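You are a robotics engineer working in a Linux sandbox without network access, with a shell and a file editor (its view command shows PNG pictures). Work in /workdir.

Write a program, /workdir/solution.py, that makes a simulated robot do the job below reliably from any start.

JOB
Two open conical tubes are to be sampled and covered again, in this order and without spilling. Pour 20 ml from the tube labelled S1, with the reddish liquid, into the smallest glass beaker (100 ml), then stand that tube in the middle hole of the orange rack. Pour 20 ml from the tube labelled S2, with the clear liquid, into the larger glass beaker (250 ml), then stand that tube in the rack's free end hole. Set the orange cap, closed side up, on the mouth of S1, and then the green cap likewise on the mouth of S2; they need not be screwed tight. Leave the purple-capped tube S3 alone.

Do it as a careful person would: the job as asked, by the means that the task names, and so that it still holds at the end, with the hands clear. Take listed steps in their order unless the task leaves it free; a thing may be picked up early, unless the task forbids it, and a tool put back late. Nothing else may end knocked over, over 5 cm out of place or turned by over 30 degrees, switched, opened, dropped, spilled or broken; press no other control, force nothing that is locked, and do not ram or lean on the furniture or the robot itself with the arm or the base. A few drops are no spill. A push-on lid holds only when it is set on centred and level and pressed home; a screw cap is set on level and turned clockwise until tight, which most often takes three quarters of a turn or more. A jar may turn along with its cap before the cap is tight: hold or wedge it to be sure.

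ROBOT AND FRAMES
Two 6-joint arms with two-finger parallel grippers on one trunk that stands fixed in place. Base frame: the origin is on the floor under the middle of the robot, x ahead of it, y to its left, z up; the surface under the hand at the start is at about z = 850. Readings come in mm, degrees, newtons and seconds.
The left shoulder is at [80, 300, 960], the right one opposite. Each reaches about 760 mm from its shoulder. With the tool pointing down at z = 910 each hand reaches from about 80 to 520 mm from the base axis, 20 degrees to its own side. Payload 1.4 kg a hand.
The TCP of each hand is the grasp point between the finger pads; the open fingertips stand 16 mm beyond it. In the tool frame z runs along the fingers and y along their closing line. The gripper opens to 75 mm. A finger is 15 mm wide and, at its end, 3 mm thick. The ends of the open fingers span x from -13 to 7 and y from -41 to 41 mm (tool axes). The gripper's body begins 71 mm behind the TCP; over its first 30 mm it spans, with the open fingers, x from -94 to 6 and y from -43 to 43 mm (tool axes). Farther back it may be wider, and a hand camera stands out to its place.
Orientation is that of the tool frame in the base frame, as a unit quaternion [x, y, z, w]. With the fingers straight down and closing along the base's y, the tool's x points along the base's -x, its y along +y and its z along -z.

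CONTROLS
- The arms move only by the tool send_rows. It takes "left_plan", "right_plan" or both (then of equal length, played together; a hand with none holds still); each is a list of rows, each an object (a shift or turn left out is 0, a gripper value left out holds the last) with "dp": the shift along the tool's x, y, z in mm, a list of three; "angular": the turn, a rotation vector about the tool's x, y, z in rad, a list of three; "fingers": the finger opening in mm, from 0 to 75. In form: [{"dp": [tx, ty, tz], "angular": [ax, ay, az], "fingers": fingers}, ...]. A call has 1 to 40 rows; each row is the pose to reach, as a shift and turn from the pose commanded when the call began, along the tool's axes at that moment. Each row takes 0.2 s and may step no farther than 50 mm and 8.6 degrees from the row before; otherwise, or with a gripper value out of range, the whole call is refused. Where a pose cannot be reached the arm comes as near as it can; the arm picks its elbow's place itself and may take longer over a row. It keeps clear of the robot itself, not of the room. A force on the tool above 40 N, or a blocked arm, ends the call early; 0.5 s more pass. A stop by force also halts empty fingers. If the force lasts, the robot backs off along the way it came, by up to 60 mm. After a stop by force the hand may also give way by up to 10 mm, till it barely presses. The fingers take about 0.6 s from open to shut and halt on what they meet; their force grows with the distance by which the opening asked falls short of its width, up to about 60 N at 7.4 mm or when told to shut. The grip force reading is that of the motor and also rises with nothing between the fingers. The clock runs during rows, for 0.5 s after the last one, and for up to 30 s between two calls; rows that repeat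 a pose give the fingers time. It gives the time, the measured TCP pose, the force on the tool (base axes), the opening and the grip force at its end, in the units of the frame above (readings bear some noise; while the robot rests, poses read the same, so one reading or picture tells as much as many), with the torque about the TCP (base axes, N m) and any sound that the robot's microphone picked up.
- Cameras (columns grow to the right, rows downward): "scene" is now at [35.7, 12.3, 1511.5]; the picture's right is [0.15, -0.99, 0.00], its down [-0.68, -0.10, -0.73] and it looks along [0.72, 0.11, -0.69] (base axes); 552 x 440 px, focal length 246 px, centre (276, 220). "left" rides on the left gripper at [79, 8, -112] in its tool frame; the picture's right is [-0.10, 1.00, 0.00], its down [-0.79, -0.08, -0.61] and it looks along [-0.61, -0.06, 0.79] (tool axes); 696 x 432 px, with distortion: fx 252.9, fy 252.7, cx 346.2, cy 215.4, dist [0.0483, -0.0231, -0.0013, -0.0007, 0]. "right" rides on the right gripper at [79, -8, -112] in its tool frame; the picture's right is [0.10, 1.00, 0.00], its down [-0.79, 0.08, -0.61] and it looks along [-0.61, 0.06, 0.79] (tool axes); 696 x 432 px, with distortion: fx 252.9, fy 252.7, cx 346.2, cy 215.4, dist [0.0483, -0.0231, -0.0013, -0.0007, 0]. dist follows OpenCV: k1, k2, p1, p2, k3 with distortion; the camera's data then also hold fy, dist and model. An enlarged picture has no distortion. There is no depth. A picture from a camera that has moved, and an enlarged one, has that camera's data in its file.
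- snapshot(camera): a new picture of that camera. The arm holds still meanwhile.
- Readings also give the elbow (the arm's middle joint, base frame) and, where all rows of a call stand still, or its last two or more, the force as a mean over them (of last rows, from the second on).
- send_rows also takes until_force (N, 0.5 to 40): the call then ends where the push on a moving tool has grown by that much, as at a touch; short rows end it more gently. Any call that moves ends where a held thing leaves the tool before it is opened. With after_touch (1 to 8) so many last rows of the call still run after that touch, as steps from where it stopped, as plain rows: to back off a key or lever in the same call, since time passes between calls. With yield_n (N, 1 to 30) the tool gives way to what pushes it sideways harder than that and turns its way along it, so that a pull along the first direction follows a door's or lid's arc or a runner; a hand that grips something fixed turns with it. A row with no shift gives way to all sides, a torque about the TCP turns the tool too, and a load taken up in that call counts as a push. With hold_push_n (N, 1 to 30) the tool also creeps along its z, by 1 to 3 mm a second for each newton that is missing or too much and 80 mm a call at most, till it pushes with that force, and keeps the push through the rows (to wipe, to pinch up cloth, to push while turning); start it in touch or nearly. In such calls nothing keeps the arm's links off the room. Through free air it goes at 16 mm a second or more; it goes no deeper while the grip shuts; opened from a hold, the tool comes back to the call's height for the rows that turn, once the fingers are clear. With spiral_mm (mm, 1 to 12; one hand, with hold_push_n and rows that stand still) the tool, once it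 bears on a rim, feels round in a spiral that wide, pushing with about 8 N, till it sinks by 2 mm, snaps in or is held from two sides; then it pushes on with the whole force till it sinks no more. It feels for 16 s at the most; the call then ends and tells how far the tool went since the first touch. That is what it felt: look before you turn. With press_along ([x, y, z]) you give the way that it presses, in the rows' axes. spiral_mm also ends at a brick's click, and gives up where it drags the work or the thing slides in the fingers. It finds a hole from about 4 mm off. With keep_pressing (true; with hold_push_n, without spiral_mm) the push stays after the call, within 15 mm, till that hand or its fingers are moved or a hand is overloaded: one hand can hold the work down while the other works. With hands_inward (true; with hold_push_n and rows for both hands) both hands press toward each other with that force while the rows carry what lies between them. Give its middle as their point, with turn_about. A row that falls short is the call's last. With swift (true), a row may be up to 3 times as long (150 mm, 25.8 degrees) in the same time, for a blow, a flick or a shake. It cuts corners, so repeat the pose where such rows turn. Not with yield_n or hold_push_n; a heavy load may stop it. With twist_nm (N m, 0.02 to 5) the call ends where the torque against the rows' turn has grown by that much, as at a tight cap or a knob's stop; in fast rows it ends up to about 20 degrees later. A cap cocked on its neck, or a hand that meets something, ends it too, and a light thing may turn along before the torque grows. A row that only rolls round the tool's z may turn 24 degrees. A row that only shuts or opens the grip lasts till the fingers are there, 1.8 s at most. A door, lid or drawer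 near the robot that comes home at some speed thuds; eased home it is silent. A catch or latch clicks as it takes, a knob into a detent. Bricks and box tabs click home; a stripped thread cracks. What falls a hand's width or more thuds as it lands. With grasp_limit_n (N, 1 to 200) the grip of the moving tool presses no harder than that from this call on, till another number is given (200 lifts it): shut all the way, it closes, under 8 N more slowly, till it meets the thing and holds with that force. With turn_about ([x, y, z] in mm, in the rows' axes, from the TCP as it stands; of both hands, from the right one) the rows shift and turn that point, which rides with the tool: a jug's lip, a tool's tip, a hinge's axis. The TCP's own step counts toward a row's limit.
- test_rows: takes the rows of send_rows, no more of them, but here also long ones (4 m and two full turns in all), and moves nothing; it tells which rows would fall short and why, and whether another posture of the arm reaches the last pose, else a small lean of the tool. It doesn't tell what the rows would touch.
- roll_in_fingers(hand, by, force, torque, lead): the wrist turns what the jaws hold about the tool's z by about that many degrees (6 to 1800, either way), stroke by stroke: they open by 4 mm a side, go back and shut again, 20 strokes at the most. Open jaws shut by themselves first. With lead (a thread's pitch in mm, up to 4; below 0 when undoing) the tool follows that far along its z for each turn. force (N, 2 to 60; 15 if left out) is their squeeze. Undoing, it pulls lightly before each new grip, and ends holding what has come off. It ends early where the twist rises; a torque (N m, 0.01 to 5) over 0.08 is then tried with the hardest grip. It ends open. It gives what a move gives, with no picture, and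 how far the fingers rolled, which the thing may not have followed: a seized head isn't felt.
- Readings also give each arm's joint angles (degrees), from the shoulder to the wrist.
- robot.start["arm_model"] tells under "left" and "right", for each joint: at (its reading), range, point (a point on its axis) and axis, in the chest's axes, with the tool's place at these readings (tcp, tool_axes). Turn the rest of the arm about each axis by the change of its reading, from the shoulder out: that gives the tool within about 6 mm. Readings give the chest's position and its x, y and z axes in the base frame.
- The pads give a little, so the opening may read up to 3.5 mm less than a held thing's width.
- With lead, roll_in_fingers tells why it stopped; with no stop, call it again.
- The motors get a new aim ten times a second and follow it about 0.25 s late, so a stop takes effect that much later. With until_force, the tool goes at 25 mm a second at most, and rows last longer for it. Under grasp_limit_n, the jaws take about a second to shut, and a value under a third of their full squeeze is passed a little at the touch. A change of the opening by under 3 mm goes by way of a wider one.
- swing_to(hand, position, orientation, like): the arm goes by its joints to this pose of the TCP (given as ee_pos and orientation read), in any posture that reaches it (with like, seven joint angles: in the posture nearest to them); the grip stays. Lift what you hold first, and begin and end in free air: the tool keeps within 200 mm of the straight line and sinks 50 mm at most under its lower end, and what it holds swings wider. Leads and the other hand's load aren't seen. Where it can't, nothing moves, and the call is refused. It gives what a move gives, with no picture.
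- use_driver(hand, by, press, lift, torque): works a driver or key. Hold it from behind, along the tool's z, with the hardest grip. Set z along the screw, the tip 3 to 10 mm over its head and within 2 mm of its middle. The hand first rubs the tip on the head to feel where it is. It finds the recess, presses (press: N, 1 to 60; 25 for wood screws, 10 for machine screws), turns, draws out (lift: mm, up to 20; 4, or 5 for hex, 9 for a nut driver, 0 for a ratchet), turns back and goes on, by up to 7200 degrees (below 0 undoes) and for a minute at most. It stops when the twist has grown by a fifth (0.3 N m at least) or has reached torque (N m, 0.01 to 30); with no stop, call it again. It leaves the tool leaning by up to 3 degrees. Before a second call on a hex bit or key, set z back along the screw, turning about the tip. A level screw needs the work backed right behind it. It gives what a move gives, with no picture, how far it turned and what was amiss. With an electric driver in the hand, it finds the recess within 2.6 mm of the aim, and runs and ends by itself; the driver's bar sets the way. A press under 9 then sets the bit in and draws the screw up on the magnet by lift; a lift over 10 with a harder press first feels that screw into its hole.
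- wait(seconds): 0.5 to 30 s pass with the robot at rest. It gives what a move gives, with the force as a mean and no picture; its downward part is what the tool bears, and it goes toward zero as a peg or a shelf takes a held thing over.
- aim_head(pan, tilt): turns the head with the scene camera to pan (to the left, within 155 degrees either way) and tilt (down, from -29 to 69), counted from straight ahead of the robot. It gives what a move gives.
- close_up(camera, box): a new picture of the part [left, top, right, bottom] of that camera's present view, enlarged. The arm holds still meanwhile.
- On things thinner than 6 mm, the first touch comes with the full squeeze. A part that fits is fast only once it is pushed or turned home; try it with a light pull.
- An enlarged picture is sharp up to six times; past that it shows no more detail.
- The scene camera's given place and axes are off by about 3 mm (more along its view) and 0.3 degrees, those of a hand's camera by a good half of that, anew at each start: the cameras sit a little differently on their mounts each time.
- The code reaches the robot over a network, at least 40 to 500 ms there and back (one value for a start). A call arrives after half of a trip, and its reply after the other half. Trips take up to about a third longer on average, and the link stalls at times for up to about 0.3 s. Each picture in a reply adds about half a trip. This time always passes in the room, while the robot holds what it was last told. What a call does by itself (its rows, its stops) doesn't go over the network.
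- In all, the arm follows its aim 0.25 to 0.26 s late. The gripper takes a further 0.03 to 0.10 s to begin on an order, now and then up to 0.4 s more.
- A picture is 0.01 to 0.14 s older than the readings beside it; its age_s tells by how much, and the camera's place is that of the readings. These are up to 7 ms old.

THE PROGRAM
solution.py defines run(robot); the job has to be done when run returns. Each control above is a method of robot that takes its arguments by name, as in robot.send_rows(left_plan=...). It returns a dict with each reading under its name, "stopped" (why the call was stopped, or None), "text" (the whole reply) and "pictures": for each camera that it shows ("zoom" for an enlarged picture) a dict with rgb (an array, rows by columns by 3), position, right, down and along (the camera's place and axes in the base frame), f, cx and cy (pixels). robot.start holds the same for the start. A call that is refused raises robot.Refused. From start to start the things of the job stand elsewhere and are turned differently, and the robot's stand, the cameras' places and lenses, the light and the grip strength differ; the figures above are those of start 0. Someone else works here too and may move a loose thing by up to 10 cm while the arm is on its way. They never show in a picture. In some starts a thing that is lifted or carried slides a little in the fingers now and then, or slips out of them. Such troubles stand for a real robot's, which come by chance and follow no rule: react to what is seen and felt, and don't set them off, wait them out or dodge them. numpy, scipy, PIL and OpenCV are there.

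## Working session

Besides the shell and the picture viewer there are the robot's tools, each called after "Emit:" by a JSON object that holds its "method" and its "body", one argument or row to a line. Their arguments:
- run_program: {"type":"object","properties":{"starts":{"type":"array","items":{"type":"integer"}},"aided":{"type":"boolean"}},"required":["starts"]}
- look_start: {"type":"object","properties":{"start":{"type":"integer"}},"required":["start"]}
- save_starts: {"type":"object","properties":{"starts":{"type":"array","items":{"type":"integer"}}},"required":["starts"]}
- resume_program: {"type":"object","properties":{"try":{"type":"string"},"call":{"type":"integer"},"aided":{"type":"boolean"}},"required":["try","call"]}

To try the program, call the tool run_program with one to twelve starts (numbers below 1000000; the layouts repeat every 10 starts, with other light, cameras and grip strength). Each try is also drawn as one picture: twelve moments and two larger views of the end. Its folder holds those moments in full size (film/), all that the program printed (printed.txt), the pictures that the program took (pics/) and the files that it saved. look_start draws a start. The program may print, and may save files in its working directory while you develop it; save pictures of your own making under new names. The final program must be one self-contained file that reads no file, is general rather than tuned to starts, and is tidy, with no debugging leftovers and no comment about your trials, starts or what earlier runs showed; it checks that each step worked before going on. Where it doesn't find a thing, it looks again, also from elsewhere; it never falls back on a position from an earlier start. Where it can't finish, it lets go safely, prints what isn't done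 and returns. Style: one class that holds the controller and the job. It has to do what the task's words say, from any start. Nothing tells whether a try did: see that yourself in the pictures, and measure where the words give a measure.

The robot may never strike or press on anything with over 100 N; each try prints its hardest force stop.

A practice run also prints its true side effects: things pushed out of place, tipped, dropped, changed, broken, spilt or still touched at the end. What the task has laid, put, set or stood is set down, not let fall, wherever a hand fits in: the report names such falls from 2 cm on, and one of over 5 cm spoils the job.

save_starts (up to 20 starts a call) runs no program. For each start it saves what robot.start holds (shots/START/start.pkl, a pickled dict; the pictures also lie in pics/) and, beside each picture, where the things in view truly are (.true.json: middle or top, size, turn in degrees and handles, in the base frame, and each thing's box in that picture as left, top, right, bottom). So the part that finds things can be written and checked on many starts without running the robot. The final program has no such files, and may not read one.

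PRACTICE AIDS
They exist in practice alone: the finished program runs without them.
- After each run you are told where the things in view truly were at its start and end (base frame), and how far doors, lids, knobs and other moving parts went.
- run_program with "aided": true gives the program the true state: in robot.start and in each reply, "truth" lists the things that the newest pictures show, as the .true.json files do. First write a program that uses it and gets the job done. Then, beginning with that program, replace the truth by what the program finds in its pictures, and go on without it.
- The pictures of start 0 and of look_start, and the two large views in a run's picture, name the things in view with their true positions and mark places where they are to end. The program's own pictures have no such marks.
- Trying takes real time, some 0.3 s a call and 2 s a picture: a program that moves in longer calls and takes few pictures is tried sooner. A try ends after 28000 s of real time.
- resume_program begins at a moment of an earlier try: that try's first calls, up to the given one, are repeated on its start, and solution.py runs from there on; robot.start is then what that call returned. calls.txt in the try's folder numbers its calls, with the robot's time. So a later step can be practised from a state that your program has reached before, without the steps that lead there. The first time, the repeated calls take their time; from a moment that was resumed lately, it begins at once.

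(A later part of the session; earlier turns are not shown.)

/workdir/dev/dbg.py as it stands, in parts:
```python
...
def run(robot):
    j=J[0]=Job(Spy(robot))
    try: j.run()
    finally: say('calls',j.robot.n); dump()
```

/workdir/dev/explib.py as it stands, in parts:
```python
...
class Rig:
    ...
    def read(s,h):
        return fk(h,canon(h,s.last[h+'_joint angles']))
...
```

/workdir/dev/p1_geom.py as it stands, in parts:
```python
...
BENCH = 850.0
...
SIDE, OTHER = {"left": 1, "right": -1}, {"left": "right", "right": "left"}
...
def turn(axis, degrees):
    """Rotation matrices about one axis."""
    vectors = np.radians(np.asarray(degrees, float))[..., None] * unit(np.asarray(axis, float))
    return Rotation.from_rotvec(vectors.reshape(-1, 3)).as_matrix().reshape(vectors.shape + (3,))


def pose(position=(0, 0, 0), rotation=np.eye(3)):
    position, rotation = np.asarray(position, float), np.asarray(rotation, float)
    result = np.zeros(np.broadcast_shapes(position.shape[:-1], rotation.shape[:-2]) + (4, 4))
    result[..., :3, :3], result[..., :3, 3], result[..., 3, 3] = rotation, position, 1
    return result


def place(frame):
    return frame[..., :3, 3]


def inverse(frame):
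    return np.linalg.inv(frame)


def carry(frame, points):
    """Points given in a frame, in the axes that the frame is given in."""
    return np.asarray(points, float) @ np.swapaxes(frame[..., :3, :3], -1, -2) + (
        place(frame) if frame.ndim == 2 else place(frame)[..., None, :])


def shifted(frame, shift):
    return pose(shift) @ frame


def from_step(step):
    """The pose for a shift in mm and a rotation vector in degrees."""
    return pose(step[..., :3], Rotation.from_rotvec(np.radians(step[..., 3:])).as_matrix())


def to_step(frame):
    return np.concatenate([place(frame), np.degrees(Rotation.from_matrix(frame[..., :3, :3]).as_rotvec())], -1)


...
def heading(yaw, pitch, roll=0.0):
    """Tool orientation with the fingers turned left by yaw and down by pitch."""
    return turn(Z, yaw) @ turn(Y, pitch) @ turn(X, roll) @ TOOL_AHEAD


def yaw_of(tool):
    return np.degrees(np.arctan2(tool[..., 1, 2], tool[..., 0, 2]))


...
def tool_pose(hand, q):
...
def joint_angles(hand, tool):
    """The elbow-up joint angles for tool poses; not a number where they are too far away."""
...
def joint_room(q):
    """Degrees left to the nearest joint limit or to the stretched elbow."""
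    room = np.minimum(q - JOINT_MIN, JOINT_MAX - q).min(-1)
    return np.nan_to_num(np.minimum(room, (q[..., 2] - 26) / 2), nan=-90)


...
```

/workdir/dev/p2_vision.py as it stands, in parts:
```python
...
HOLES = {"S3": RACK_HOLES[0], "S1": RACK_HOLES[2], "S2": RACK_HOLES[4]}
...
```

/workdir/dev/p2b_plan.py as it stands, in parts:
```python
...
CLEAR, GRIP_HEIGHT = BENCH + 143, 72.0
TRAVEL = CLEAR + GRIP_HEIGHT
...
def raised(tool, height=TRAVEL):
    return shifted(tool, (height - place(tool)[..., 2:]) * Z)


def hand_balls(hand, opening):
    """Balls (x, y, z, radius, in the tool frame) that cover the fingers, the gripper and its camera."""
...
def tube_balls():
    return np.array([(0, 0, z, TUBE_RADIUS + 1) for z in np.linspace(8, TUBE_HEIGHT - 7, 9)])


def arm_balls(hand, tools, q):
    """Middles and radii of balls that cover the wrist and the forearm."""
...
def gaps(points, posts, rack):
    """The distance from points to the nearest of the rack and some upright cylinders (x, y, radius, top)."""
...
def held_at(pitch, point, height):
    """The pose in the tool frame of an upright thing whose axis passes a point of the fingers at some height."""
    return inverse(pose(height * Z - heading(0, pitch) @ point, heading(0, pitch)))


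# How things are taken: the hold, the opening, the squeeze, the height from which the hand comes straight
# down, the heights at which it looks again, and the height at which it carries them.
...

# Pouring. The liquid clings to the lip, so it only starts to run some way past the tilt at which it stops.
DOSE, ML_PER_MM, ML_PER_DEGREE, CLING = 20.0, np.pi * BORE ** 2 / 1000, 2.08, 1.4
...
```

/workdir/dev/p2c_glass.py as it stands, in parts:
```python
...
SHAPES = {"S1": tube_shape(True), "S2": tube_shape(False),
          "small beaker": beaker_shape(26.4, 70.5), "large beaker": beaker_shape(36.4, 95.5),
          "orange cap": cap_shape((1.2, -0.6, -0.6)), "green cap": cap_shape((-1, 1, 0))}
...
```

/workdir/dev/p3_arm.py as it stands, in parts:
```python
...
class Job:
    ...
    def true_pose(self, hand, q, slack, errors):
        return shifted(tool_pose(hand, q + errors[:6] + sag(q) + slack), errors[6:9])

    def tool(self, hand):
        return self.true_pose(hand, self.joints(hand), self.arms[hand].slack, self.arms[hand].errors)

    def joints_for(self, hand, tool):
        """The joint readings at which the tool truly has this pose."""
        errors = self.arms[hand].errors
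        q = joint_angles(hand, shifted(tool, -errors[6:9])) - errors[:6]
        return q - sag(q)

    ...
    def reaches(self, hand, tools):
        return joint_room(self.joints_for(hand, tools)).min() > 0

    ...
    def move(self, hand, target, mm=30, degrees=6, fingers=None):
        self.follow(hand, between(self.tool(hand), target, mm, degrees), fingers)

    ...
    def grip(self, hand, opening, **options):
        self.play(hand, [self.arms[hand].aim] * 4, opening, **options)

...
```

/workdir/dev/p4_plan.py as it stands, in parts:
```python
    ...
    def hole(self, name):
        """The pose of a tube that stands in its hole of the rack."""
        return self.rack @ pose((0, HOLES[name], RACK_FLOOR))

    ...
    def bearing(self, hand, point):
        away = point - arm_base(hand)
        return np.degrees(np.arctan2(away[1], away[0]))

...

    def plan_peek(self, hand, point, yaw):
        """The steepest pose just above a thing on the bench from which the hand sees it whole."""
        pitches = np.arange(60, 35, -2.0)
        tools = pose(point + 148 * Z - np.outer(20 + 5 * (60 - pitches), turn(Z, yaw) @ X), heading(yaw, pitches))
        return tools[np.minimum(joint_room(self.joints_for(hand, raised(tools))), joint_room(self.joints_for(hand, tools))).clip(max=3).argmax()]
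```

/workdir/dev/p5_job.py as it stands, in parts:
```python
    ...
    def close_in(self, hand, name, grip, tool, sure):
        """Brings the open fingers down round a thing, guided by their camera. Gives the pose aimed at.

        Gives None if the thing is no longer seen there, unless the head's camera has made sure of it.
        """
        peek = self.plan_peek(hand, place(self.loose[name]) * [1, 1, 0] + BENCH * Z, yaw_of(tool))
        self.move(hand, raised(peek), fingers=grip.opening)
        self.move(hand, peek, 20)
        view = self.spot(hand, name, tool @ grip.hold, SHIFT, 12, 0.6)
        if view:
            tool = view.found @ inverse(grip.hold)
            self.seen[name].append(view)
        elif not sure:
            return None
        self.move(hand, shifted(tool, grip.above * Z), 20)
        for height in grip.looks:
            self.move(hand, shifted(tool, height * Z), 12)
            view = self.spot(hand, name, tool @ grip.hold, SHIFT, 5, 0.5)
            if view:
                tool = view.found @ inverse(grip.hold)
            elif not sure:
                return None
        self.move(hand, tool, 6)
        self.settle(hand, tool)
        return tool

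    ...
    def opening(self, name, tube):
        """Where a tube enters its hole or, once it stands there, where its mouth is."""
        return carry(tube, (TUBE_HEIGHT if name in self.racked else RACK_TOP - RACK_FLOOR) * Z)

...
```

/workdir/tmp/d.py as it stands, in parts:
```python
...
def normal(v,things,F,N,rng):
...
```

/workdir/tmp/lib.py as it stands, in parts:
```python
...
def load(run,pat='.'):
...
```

```bash
cd /workdir; cat > tmp/mock.py <<'E'
"""offline mock: ideal arms + ideal vision; reports reach troubles and least gaps. usage: mock.py FIRST LAST [moved]"""
import sys,json,traceback,io,contextlib
for f in ('p1_geom','p2_vision','p2c_glass','p2b_plan','p3_arm','p4_plan','p5_job'):
    globals().setdefault('SRC',[]).append(open(f'/workdir/dev/{f}.py').read())
open('/tmp/mock_src.py','w').write(''.join(SRC)); exec(compile(''.join(SRC),'/tmp/mock_src.py','exec'))
np.set_printoptions(precision=1,suppress=True,linewidth=170)
def layout(s):
    T=json.load(open(f'/workdir/shots/{s%10}/pics/000_scene.true.json'))['things']; W={}
    r=np.array(next(t for t in T if t['name']=='tube rack')['centre'])*[1,1,0]+BENCH*Z
    tubes=sorted((t['centre'] for t in T if t['name']=='sample tube' and t['centre'][2]<908),key=lambda c:c[1])
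    W['S1'],W['S2']=tubes
    for t in T:
        if t['name']=='beaker': W['small beaker' if t['size'][0]<60 else 'large beaker']=t['centre']
    W['orange cap']=r+[30,180,0]; W['green cap']=r+[50,250,0]
    return pose(r),{k:pose((v[0],v[1],BENCH)) for k,v in W.items()}
def fit_swing(v,t): return np.eye(4),1
def fit_foot(v,t): return (t@from_step(M.rng.normal(0,1,6)*[1.5,0,2,0,.7,0]*M.slides) if len(v)>1 else t),1
def home_in(v,s,f,w,r): return f,1
class Mock(Job):
    def __init__(s,seed,moved):
        global M; M=s; s.rng=rng=np.random.default_rng(seed); s.true_rack,s.W=layout(seed); s.slides=seed>=10 and rng.random()<.4; s.note=''; s.time=0
        s.rack=s.true_rack; s.loose=dict(s.W); s.racked={'S3'}; s.capped={}; s.seen={k:[] for k in s.W}; s.full={}; s.vol={'S1':36.3,'S2':41.3}; s.gaps={}
        r=place(s.rack); s.scenery=[(r[0]+350,r[1]-130,32,905),(r[0]+320,r[1]-240,50,882),(r[0]+340,r[1]-360,45,1075),(r[0]+310,r[1]+500,60,1100)]
        if moved:
            k=rng.choice(list(s.W))
            for _ in range(200):
                p=place(s.W[k])+turn(Z,rng.uniform(0,360))@X*rng.uniform(40,100)
                if gaps(p[None]+Z,s.posts([k])+s.scenery,s.rack)[0]>SHAPES[k].radius+moved and p[0]>r[0]-40 and p[1]>r[1]-380: s.W[k]=pose(p); s.note=f'{k} to {p[:2]}'; break
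        s.q={h:joint_angles(h,pose((398,301*SIDE[h],885),heading(0,89.5))) for h in SIDE}
        s.arms={h:SimpleNamespace(start=s.q[h],aim=s.q[h],slack=np.zeros(6),lead=np.zeros((2,6)),errors=np.zeros(15),sightings=[],mount=np.eye(4),load=None,hold=None,origin=None,travel=TRAVEL) for h in SIDE}
        s.robot=SimpleNamespace(aim_head=lambda **k:None,wait=lambda **k:None,Refused=KeyboardInterrupt); s.opening_={h:75 for h in SIDE}
    def joints(s,h): return s.q[h]
    def balls(s,h,q):
        a=s.arms[h]; T=s.true_pose(h,q,0,a.errors); b=hand_balls(h,2*SHAPES[a.load].radius if a.load else s.opening_[h])
        if a.load in HOLES: b=np.vstack([b,np.column_stack([carry(a.hold,tube_balls()[:,:3]),tube_balls()[:,3]])])
        m,r=arm_balls(h,T,q); return np.concatenate([carry(T,b[:,:3]),m],-2),np.r_[b[:,3],r]
    def play(s,h,aims,fingers=None,**o):
        if fingers is not None: s.opening_[h]=fingers
        q=np.array(aims); st=[f.name for f in traceback.extract_stack() if hasattr(Job,f.name)]; tag='/'.join(n for n in st[2:] if n not in('move','follow','play','nudge'))
        T=tool_pose(h,np.vstack([s.q[h],q])); d=to_step(inverse(T[:-1])@T[1:]); s.time+=.2*len(q)+.7
        assert np.linalg.norm(d[:,:3],axis=1).max()<50 and np.linalg.norm(d[:,3:],axis=1).max()<8.6,('row too long',tag)
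        s.q[h]=s.arms[h].aim=q[-1]; P,R=s.balls(h,q); P2,R2=s.balls(OTHER[h],s.q[OTHER[h]][None])
        if s.arms[h].sightings:
            s.rec('arms',(np.linalg.norm(P[:,:,None]-P2[0],axis=-1)-R[:,None]-R2).min(),tag)
            s.rec('jump',10-np.abs(np.diff(q,axis=0,prepend=q[:1])).max()/2,tag)
            near=[k for k in s.W if np.linalg.norm((place(s.W[k])-place(T[-1]))[:2])<45 or np.linalg.norm((place(s.W[k])-place(T[0]))[:2])<45 and 'beaker' not in k]
            near=[k for k in near if 'beaker' not in k]
            posts=[(*place(f)[:2],SHAPES[k].radius,place(f)[2]+SHAPES[k].height) for k,f in s.W.items() if k not in near and k!=s.arms[h].load]+[(*place(s.hole('S3'))[:2],17.5,970)]
            far=pose((0,0,-999)) if ('stand_in' in tag or 'cover' in tag) else s.rack
            s.rec('things',(gaps(P,posts,far)-R).min(),tag); s.rec('scenery',(gaps(P,s.scenery,pose((0,0,-999)))-R).min(),tag)
    def rec(s,k,g,tag):
        if g<s.gaps.get(k,(1e9,))[0]: s.gaps[k]=(g,tag)
    def settle(s,*a,**k): pass
    def holds(s,h,n): return True
    def look(s,c,*a): return SimpleNamespace(frame=np.eye(4))
    def find_rack(s): pass
    def sight_rack(s,h):
        a=s.arms[h]; a.sightings.append(1)
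        if len(a.sightings)==1:
            a.errors[:6]=s.rng.normal(0,1,6)*[.5,.5,.5,3,2,2.5]; a.errors[6:9]=0; a.errors[6:9]=-place(s.true_pose(h,a.start,0,a.errors)-tool_pose(h,a.start))
    def survey(s,needed=None):
        away=[a.load for a in s.arms.values()]+[*s.racked,*s.capped]; s.loose={k:v for k,v in s.W.items() if k not in away}
    def spot(s,c,n,f,*a,**k): return SimpleNamespace(found=f)
    def has_slid(s,h): return False
    def volume(s,n,*a): return s.vol[n]
    def pour(s,h,w,b,e):
        r=Job.pour(s,h,w,b,e); n=s.arms[h].load; s.vol[n]=min(s.vol[n],(92.9-e)*2.08); s.plan=getattr(s,'plan',{}); s.plan[n]=f'{h[0]}{w[2]}/{w[0][2]-BENCH-(70.5 if n=="S1" else 95.5):.0f}/{s.worth:.0f}'; return e
    def plan_pour(s,*a): r=Job.plan_pour(s,*a); s.worth=r[0]; return r
    def see_load(s,h,n): return place(s.tool(h)@s.arms[h].hold)-s.opening(n,s.hole(n))
    def rack_views(s,a): return {0:0}
    def let_go(s,h):
        a=s.arms[h]; s.W[a.load]=pose(place(s.tool(h)@a.hold)); Job.let_go(s,h)
    def give_up(s): s.where=[f.name+':'+str(f.lineno) for f in traceback.extract_tb(sys.exc_info()[2]) if f.name not in('run','with_load','follow')]
if __name__=='__main__':
    bad=0
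    for seed in range(int(sys.argv[1]),int(sys.argv[2])):
        m=Mock(seed,int(sys.argv[3]) if len(sys.argv)>3 else 0); out=io.StringIO()
        with contextlib.redirect_stdout(out): m.run()
        t=out.getvalue().split('\n')[-2].split('Not done')[0]; ok=t.startswith('Both'); bad+=not ok
        low={k:f'{g:.0f} {tag}' for k,(g,tag) in m.gaps.items() if g<{'arms':25,'jump':3}.get(k,6)}
        if not ok or low or len(sys.argv)<5: print(seed,m.note,'ok' if ok else (t,m.where),*getattr(m,'plan',{}).values(),low)
    print('bad',bad)
E
time python3 tmp/mock.py 0 20
```

```text
0  ok r56/28/13 l-56/38/15 {'things': '4 stand_in_rack/let_go/let_go/grip'}
1  ("Stopped: a pose is out of the right arm's reach. ", ['pick_up:974', 'close_in:986', 'move:767']) {}
2  ok r-56/38/15 l-56/38/15 {'things': '5 stand_in_rack/let_go/let_go/grip'}
3  ok r-56/38/15 l-56/38/15 {}
4  ok r-48/38/15 l-56/38/15 {'things': '5 stand_in_rack/let_go/let_go/grip'}
5  ok r-56/38/15 l-56/38/15 {'things': '1 stand_in_rack/let_go/let_go/grip'}
6  ok r-56/38/15 l-56/38/15 {'things': '1 stand_in_rack/let_go/let_go/grip'}
7  ok r-56/38/15 l64/38/13 {'things': '4 stand_in_rack/let_go/let_go/grip'}
8  ("Stopped: a pose is out of the left arm's reach. ", ['pick_up:974', 'close_in:986', 'move:767']) r48/38/15 l56/38/15 {'things': '1 stand_in_rack/let_go/let_go/grip'}
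9  ("Stopped: a pose is out of the right arm's reach. ", ['pick_up:974', 'close_in:986', 'move:767']) {}
10  ok r-56/38/15 l-56/38/15 {'things': '4 stand_in_rack/let_go/let_go/grip'}
11  ok r48/38/15 l-56/38/15 {'things': '4 stand_in_rack/let_go/let_go/grip'}
12  ok r-64/38/15 l-48/38/15 {'things': '5 stand_in_rack/let_go/let_go/grip'}
13  ok r-56/38/15 l-56/38/15 {'things': '4 stand_in_rack/let_go/let_go/grip'}
14  ok r-48/38/15 l56/38/15 {'things': '5 stand_in_rack/let_go/let_go/grip'}
15  ok r-56/38/15 l-56/38/15 {'things': '1 stand_in_rack/let_go/let_go/grip'}
16  ok r-56/38/15 l-56/38/15 {'things': '1 stand_in_rack/let_go/let_go/grip'}
17  ("Stopped: a pose is out of the left arm's reach. ", ['pick_up:974', 'close_in:986', 'move:767']) r-56/38/15 l-72/28/2 {'things': '2 dispense/pour/pour/tip'}
18  ok r48/38/15 l56/38/15 {'things': '1 stand_in_rack/let_go/let_go/grip'}
19  ("Stopped: a pose is out of the right arm's reach. ", ['pick_up:974', 'close_in:986', 'move:767']) {}
bad 5
real	0m46.403s
user	0m45.382s
sys	0m0.727s
```

```bash
cd /workdir; cat > tmp/u.py <<'E'
import sys; sys.argv=['x']; exec(open('/workdir/tmp/mock.py').read().split("if __name__")[0])
f=Job.follow
def follow(s,h,T,fingers=None):
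    if not s.reaches(h,T):
        print(h,place(T[-1]),yaw_of(T[-1]),joint_room(s.joints_for(h,T))); print(s.joints_for(h,T)[[0,-1]])
    f(s,h,T,fingers)
Job.follow=follow
for seed in (1,8,9,17,19): Mock(seed,0).run()
E
python3 tmp/u.py | grep -v "ml of\|Stopped"
```

```text
right [ 488.9 -224.6 1065. ] 79.12894182071527 [29.9 30.3 30.7 30.7 30.4 29.7 28.6 27.1 25.  22.4 19.1 15.1 10.2  4.1 -1.5 -3.7]
[[-10.  -16.7 103.3  58.1  83.3 -10.9]
 [ -0.1  33.7  43.4  91.7  48.8 -77.3]]
left [ 442.8  277.  1065. ] -69.92624550651188 [27.  26.8 26.3 25.4 24.2 22.5 20.4 17.9 14.8 11.2  7.   2.1 -2.  -3.5]
[[ 12.4 -12.1  99.7  61.  101.7  11.1]
 [  7.5  24.8  56.1  91.5 129.5  74. ]]
right [ 482.9 -362.5 1065. ] 62.093751928594365 [27.7 28.4 28.7 28.5 27.6 26.  23.6 20.2 15.9 10.4  3.4 -3.3 -6. ]
[[ -6.6 -13.4 101.5  60.3  89.6  -9.8]
 [-17.2  34.6  43.1  94.   51.1 -78.6]]
left [ 434.9  256.  1065. ] -71.69924423385022 [24.5 24.8 24.8 24.5 23.9 23.  21.7 19.9 17.7 14.9 11.7  7.8  3.2 -0.7 -2.1]
[[  8.7  -9.5  98.5  63.5  95.6  10.3]
 [  4.4  23.7  60.2  90.1 130.5  73.8]]
right [ 482.9 -362.5 1065. ] 62.093751928594344 [28.2 28.6 28.7 28.2 27.  25.1 22.4 18.8 14.1  8.3  0.9 -6.2 -9.1]
[[-10.8 -13.9 101.9  59.8  81.8 -11.1]
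 [-19.5  36.4  40.   97.1  45.5 -79.7]]
```

```bash
cd /workdir; cat > tmp/ed.py <<'E'
def sub(f,a,b,n=1):
    s=open(f'/workdir/dev/{f}.py').read(); assert s.count(a)==n,(f,a,s.count(a)); open(f'/workdir/dev/{f}.py','w').write(s.replace(a,b))
def between(f,a,b,new):
    s=open(f'/workdir/dev/{f}.py').read(); i=s.index(a); k=s.index(b,i) if b else len(s); open(f'/workdir/dev/{f}.py','w').write(s[:i]+new+s[k:])
E
python3 - <<'E'
exec(open('/workdir/tmp/ed.py').read())
between('p4_plan','    def plan_peek',None,'''    def plan_peek(self, hand, point, yaw):
        """A steep pose just above a thing on the bench from which the hand sees it whole, heading nearly along yaw."""
        yaws, pitches = (part.ravel() for part in np.meshgrid(np.linspace(yaw, self.bearing(hand, point), 7), range(60, 35, -2)))
        tools = pose(point + 148 * Z - (20 + 5 * (60 - pitches[:, None])) * (turn(Z, yaws) @ X), heading(yaws, pitches))
        room = joint_room(self.joints_for(hand, np.array([tools, raised(tools)]))).min(0)
        return tools[(20 * np.minimum(room, 4) + pitches - 0.3 * np.abs(yaws - yaw)).argmax()]
''')
sub('p5_job','''        self.move(hand, shifted(tool, grip.above * Z), 20)
''','''        self.move(hand, raised(tool, grip.travel), 20)
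''')
sub('p5_job','''            self.move(hand, shifted(tool, height * Z), 12)
''','''            self.move(hand, shifted(tool, height * Z), 14)
''')
between('p2b_plan','# How things are taken','# Pouring.','''# How things are taken: the hold, the opening, the squeeze, the heights at which the hand looks again on its
# way down, and the height at which it carries them.
TUBE_GRIP = SimpleNamespace(hold=held_at(28, (-3, 0, 0), GRIP_HEIGHT), opening=70, force=55, looks=(0,), travel=TRAVEL)
CAP_GRIP = SimpleNamespace(hold=held_at(58, (4.9, 0, 17.3), 2.2), opening=64, force=15, looks=(25, 6), travel=CLEAR + 20)

''')
E
sed -i "s/^        if not ok or low/        low={k:v for k,v in low.items() if 'let_go' not in v or v[0]=='-'}\n        if not ok or low/" tmp/mock.py
(python3 tmp/mock.py 0 60 0 q > /tmp/a.txt &  python3 tmp/mock.py 100 160 25 q > /tmp/b.txt; wait); cat /tmp/a.txt /tmp/b.txt | cut -c1-220
```

```text
17  ok r-56/38/15 l-72/28/2 {'things': '2 dispense/pour/pour/tip'}
22  ('Stopped: there is no room to set S2 down. ', ['stand_in_rack:1231', 'enter:1195']) r-48/38/15 l-64/38/15 {}
48  ('Stopped: there is no room to set S2 down. ', ['stand_in_rack:1231', 'enter:1195']) r48/38/15 l-48/38/15 {}
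bad 2
102 large beaker to [514.9 -41.7] ('Stopped: there is no room to set S1 down. ', ['stand_in_rack:1231', 'enter:1195']) r48/38/15 {}
106 small beaker to [679.6 -68.7] ('Stopped: there is no room to pour into the small beaker. ', ['dispense:1130', 'lean_over:1088']) {}
113 orange cap to [409.8 131. ] ('Stopped: there is no room to set S1 down. ', ['stand_in_rack:1231', 'enter:1195']) r-56/38/15 {}
115 S2 to [689.1 151.2] ('Stopped: there is no room to take S2. ', ['pick_up:971']) r-56/38/15 {}
116 large beaker to [751.6 159.2] ('Stopped: there is no room to pour into the large beaker. ', ['dispense:1130', 'lean_over:1088']) r-64/38/15 {}
129 S2 to [711.  100.1] ('Stopped: there is no room to take S2. ', ['pick_up:971']) r56/38/15 {}
147 small beaker to [ 598.  -164.2] ('Stopped: there is no room to pour into the large beaker. ', ['dispense:1130', 'lean_over:1088']) r-48/38/15 {}
152 small beaker to [686.9 -92.9] ok r72/28/1 l-56/38/15 {'things': '4 dispense/pour/pour/tip', 'scenery': '-10 dispense/lean_over/tip'}
bad 7
```

```bash
cd /workdir && cat b.sh && wc -l dev/*.py && ls
```

```text
#!/bin/bash
./build.sh p1_geom.py p2_vision.py p2c_glass.py p2b_plan.py p3_arm.py p4_plan.py p5_job.py "$@"; python3 -c "import solution"
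   105 dev/dbg.py
    15 dev/e1.py
    28 dev/e10.py
    21 dev/e11.py
    10 dev/e2.py
    39 dev/e3.py
    57 dev/e4.py
    97 dev/e5.py
    95 dev/e6.py
    20 dev/e7.py
    12 dev/e8.py
    15 dev/e9.py
    35 dev/explib.py
    38 dev/kin.py
   150 dev/p1_geom.py
   186 dev/p2_vision.py
   105 dev/p2b_plan.py
   177 dev/p2c_glass.py
   272 dev/p3_arm.py
    67 dev/p4_plan.py
   369 dev/p5_job.py
   135 dev/vis0.py
  2048 total
b.sh
build.sh
dev
old
pics
runs
shots
solution.py
start0
tmp
```

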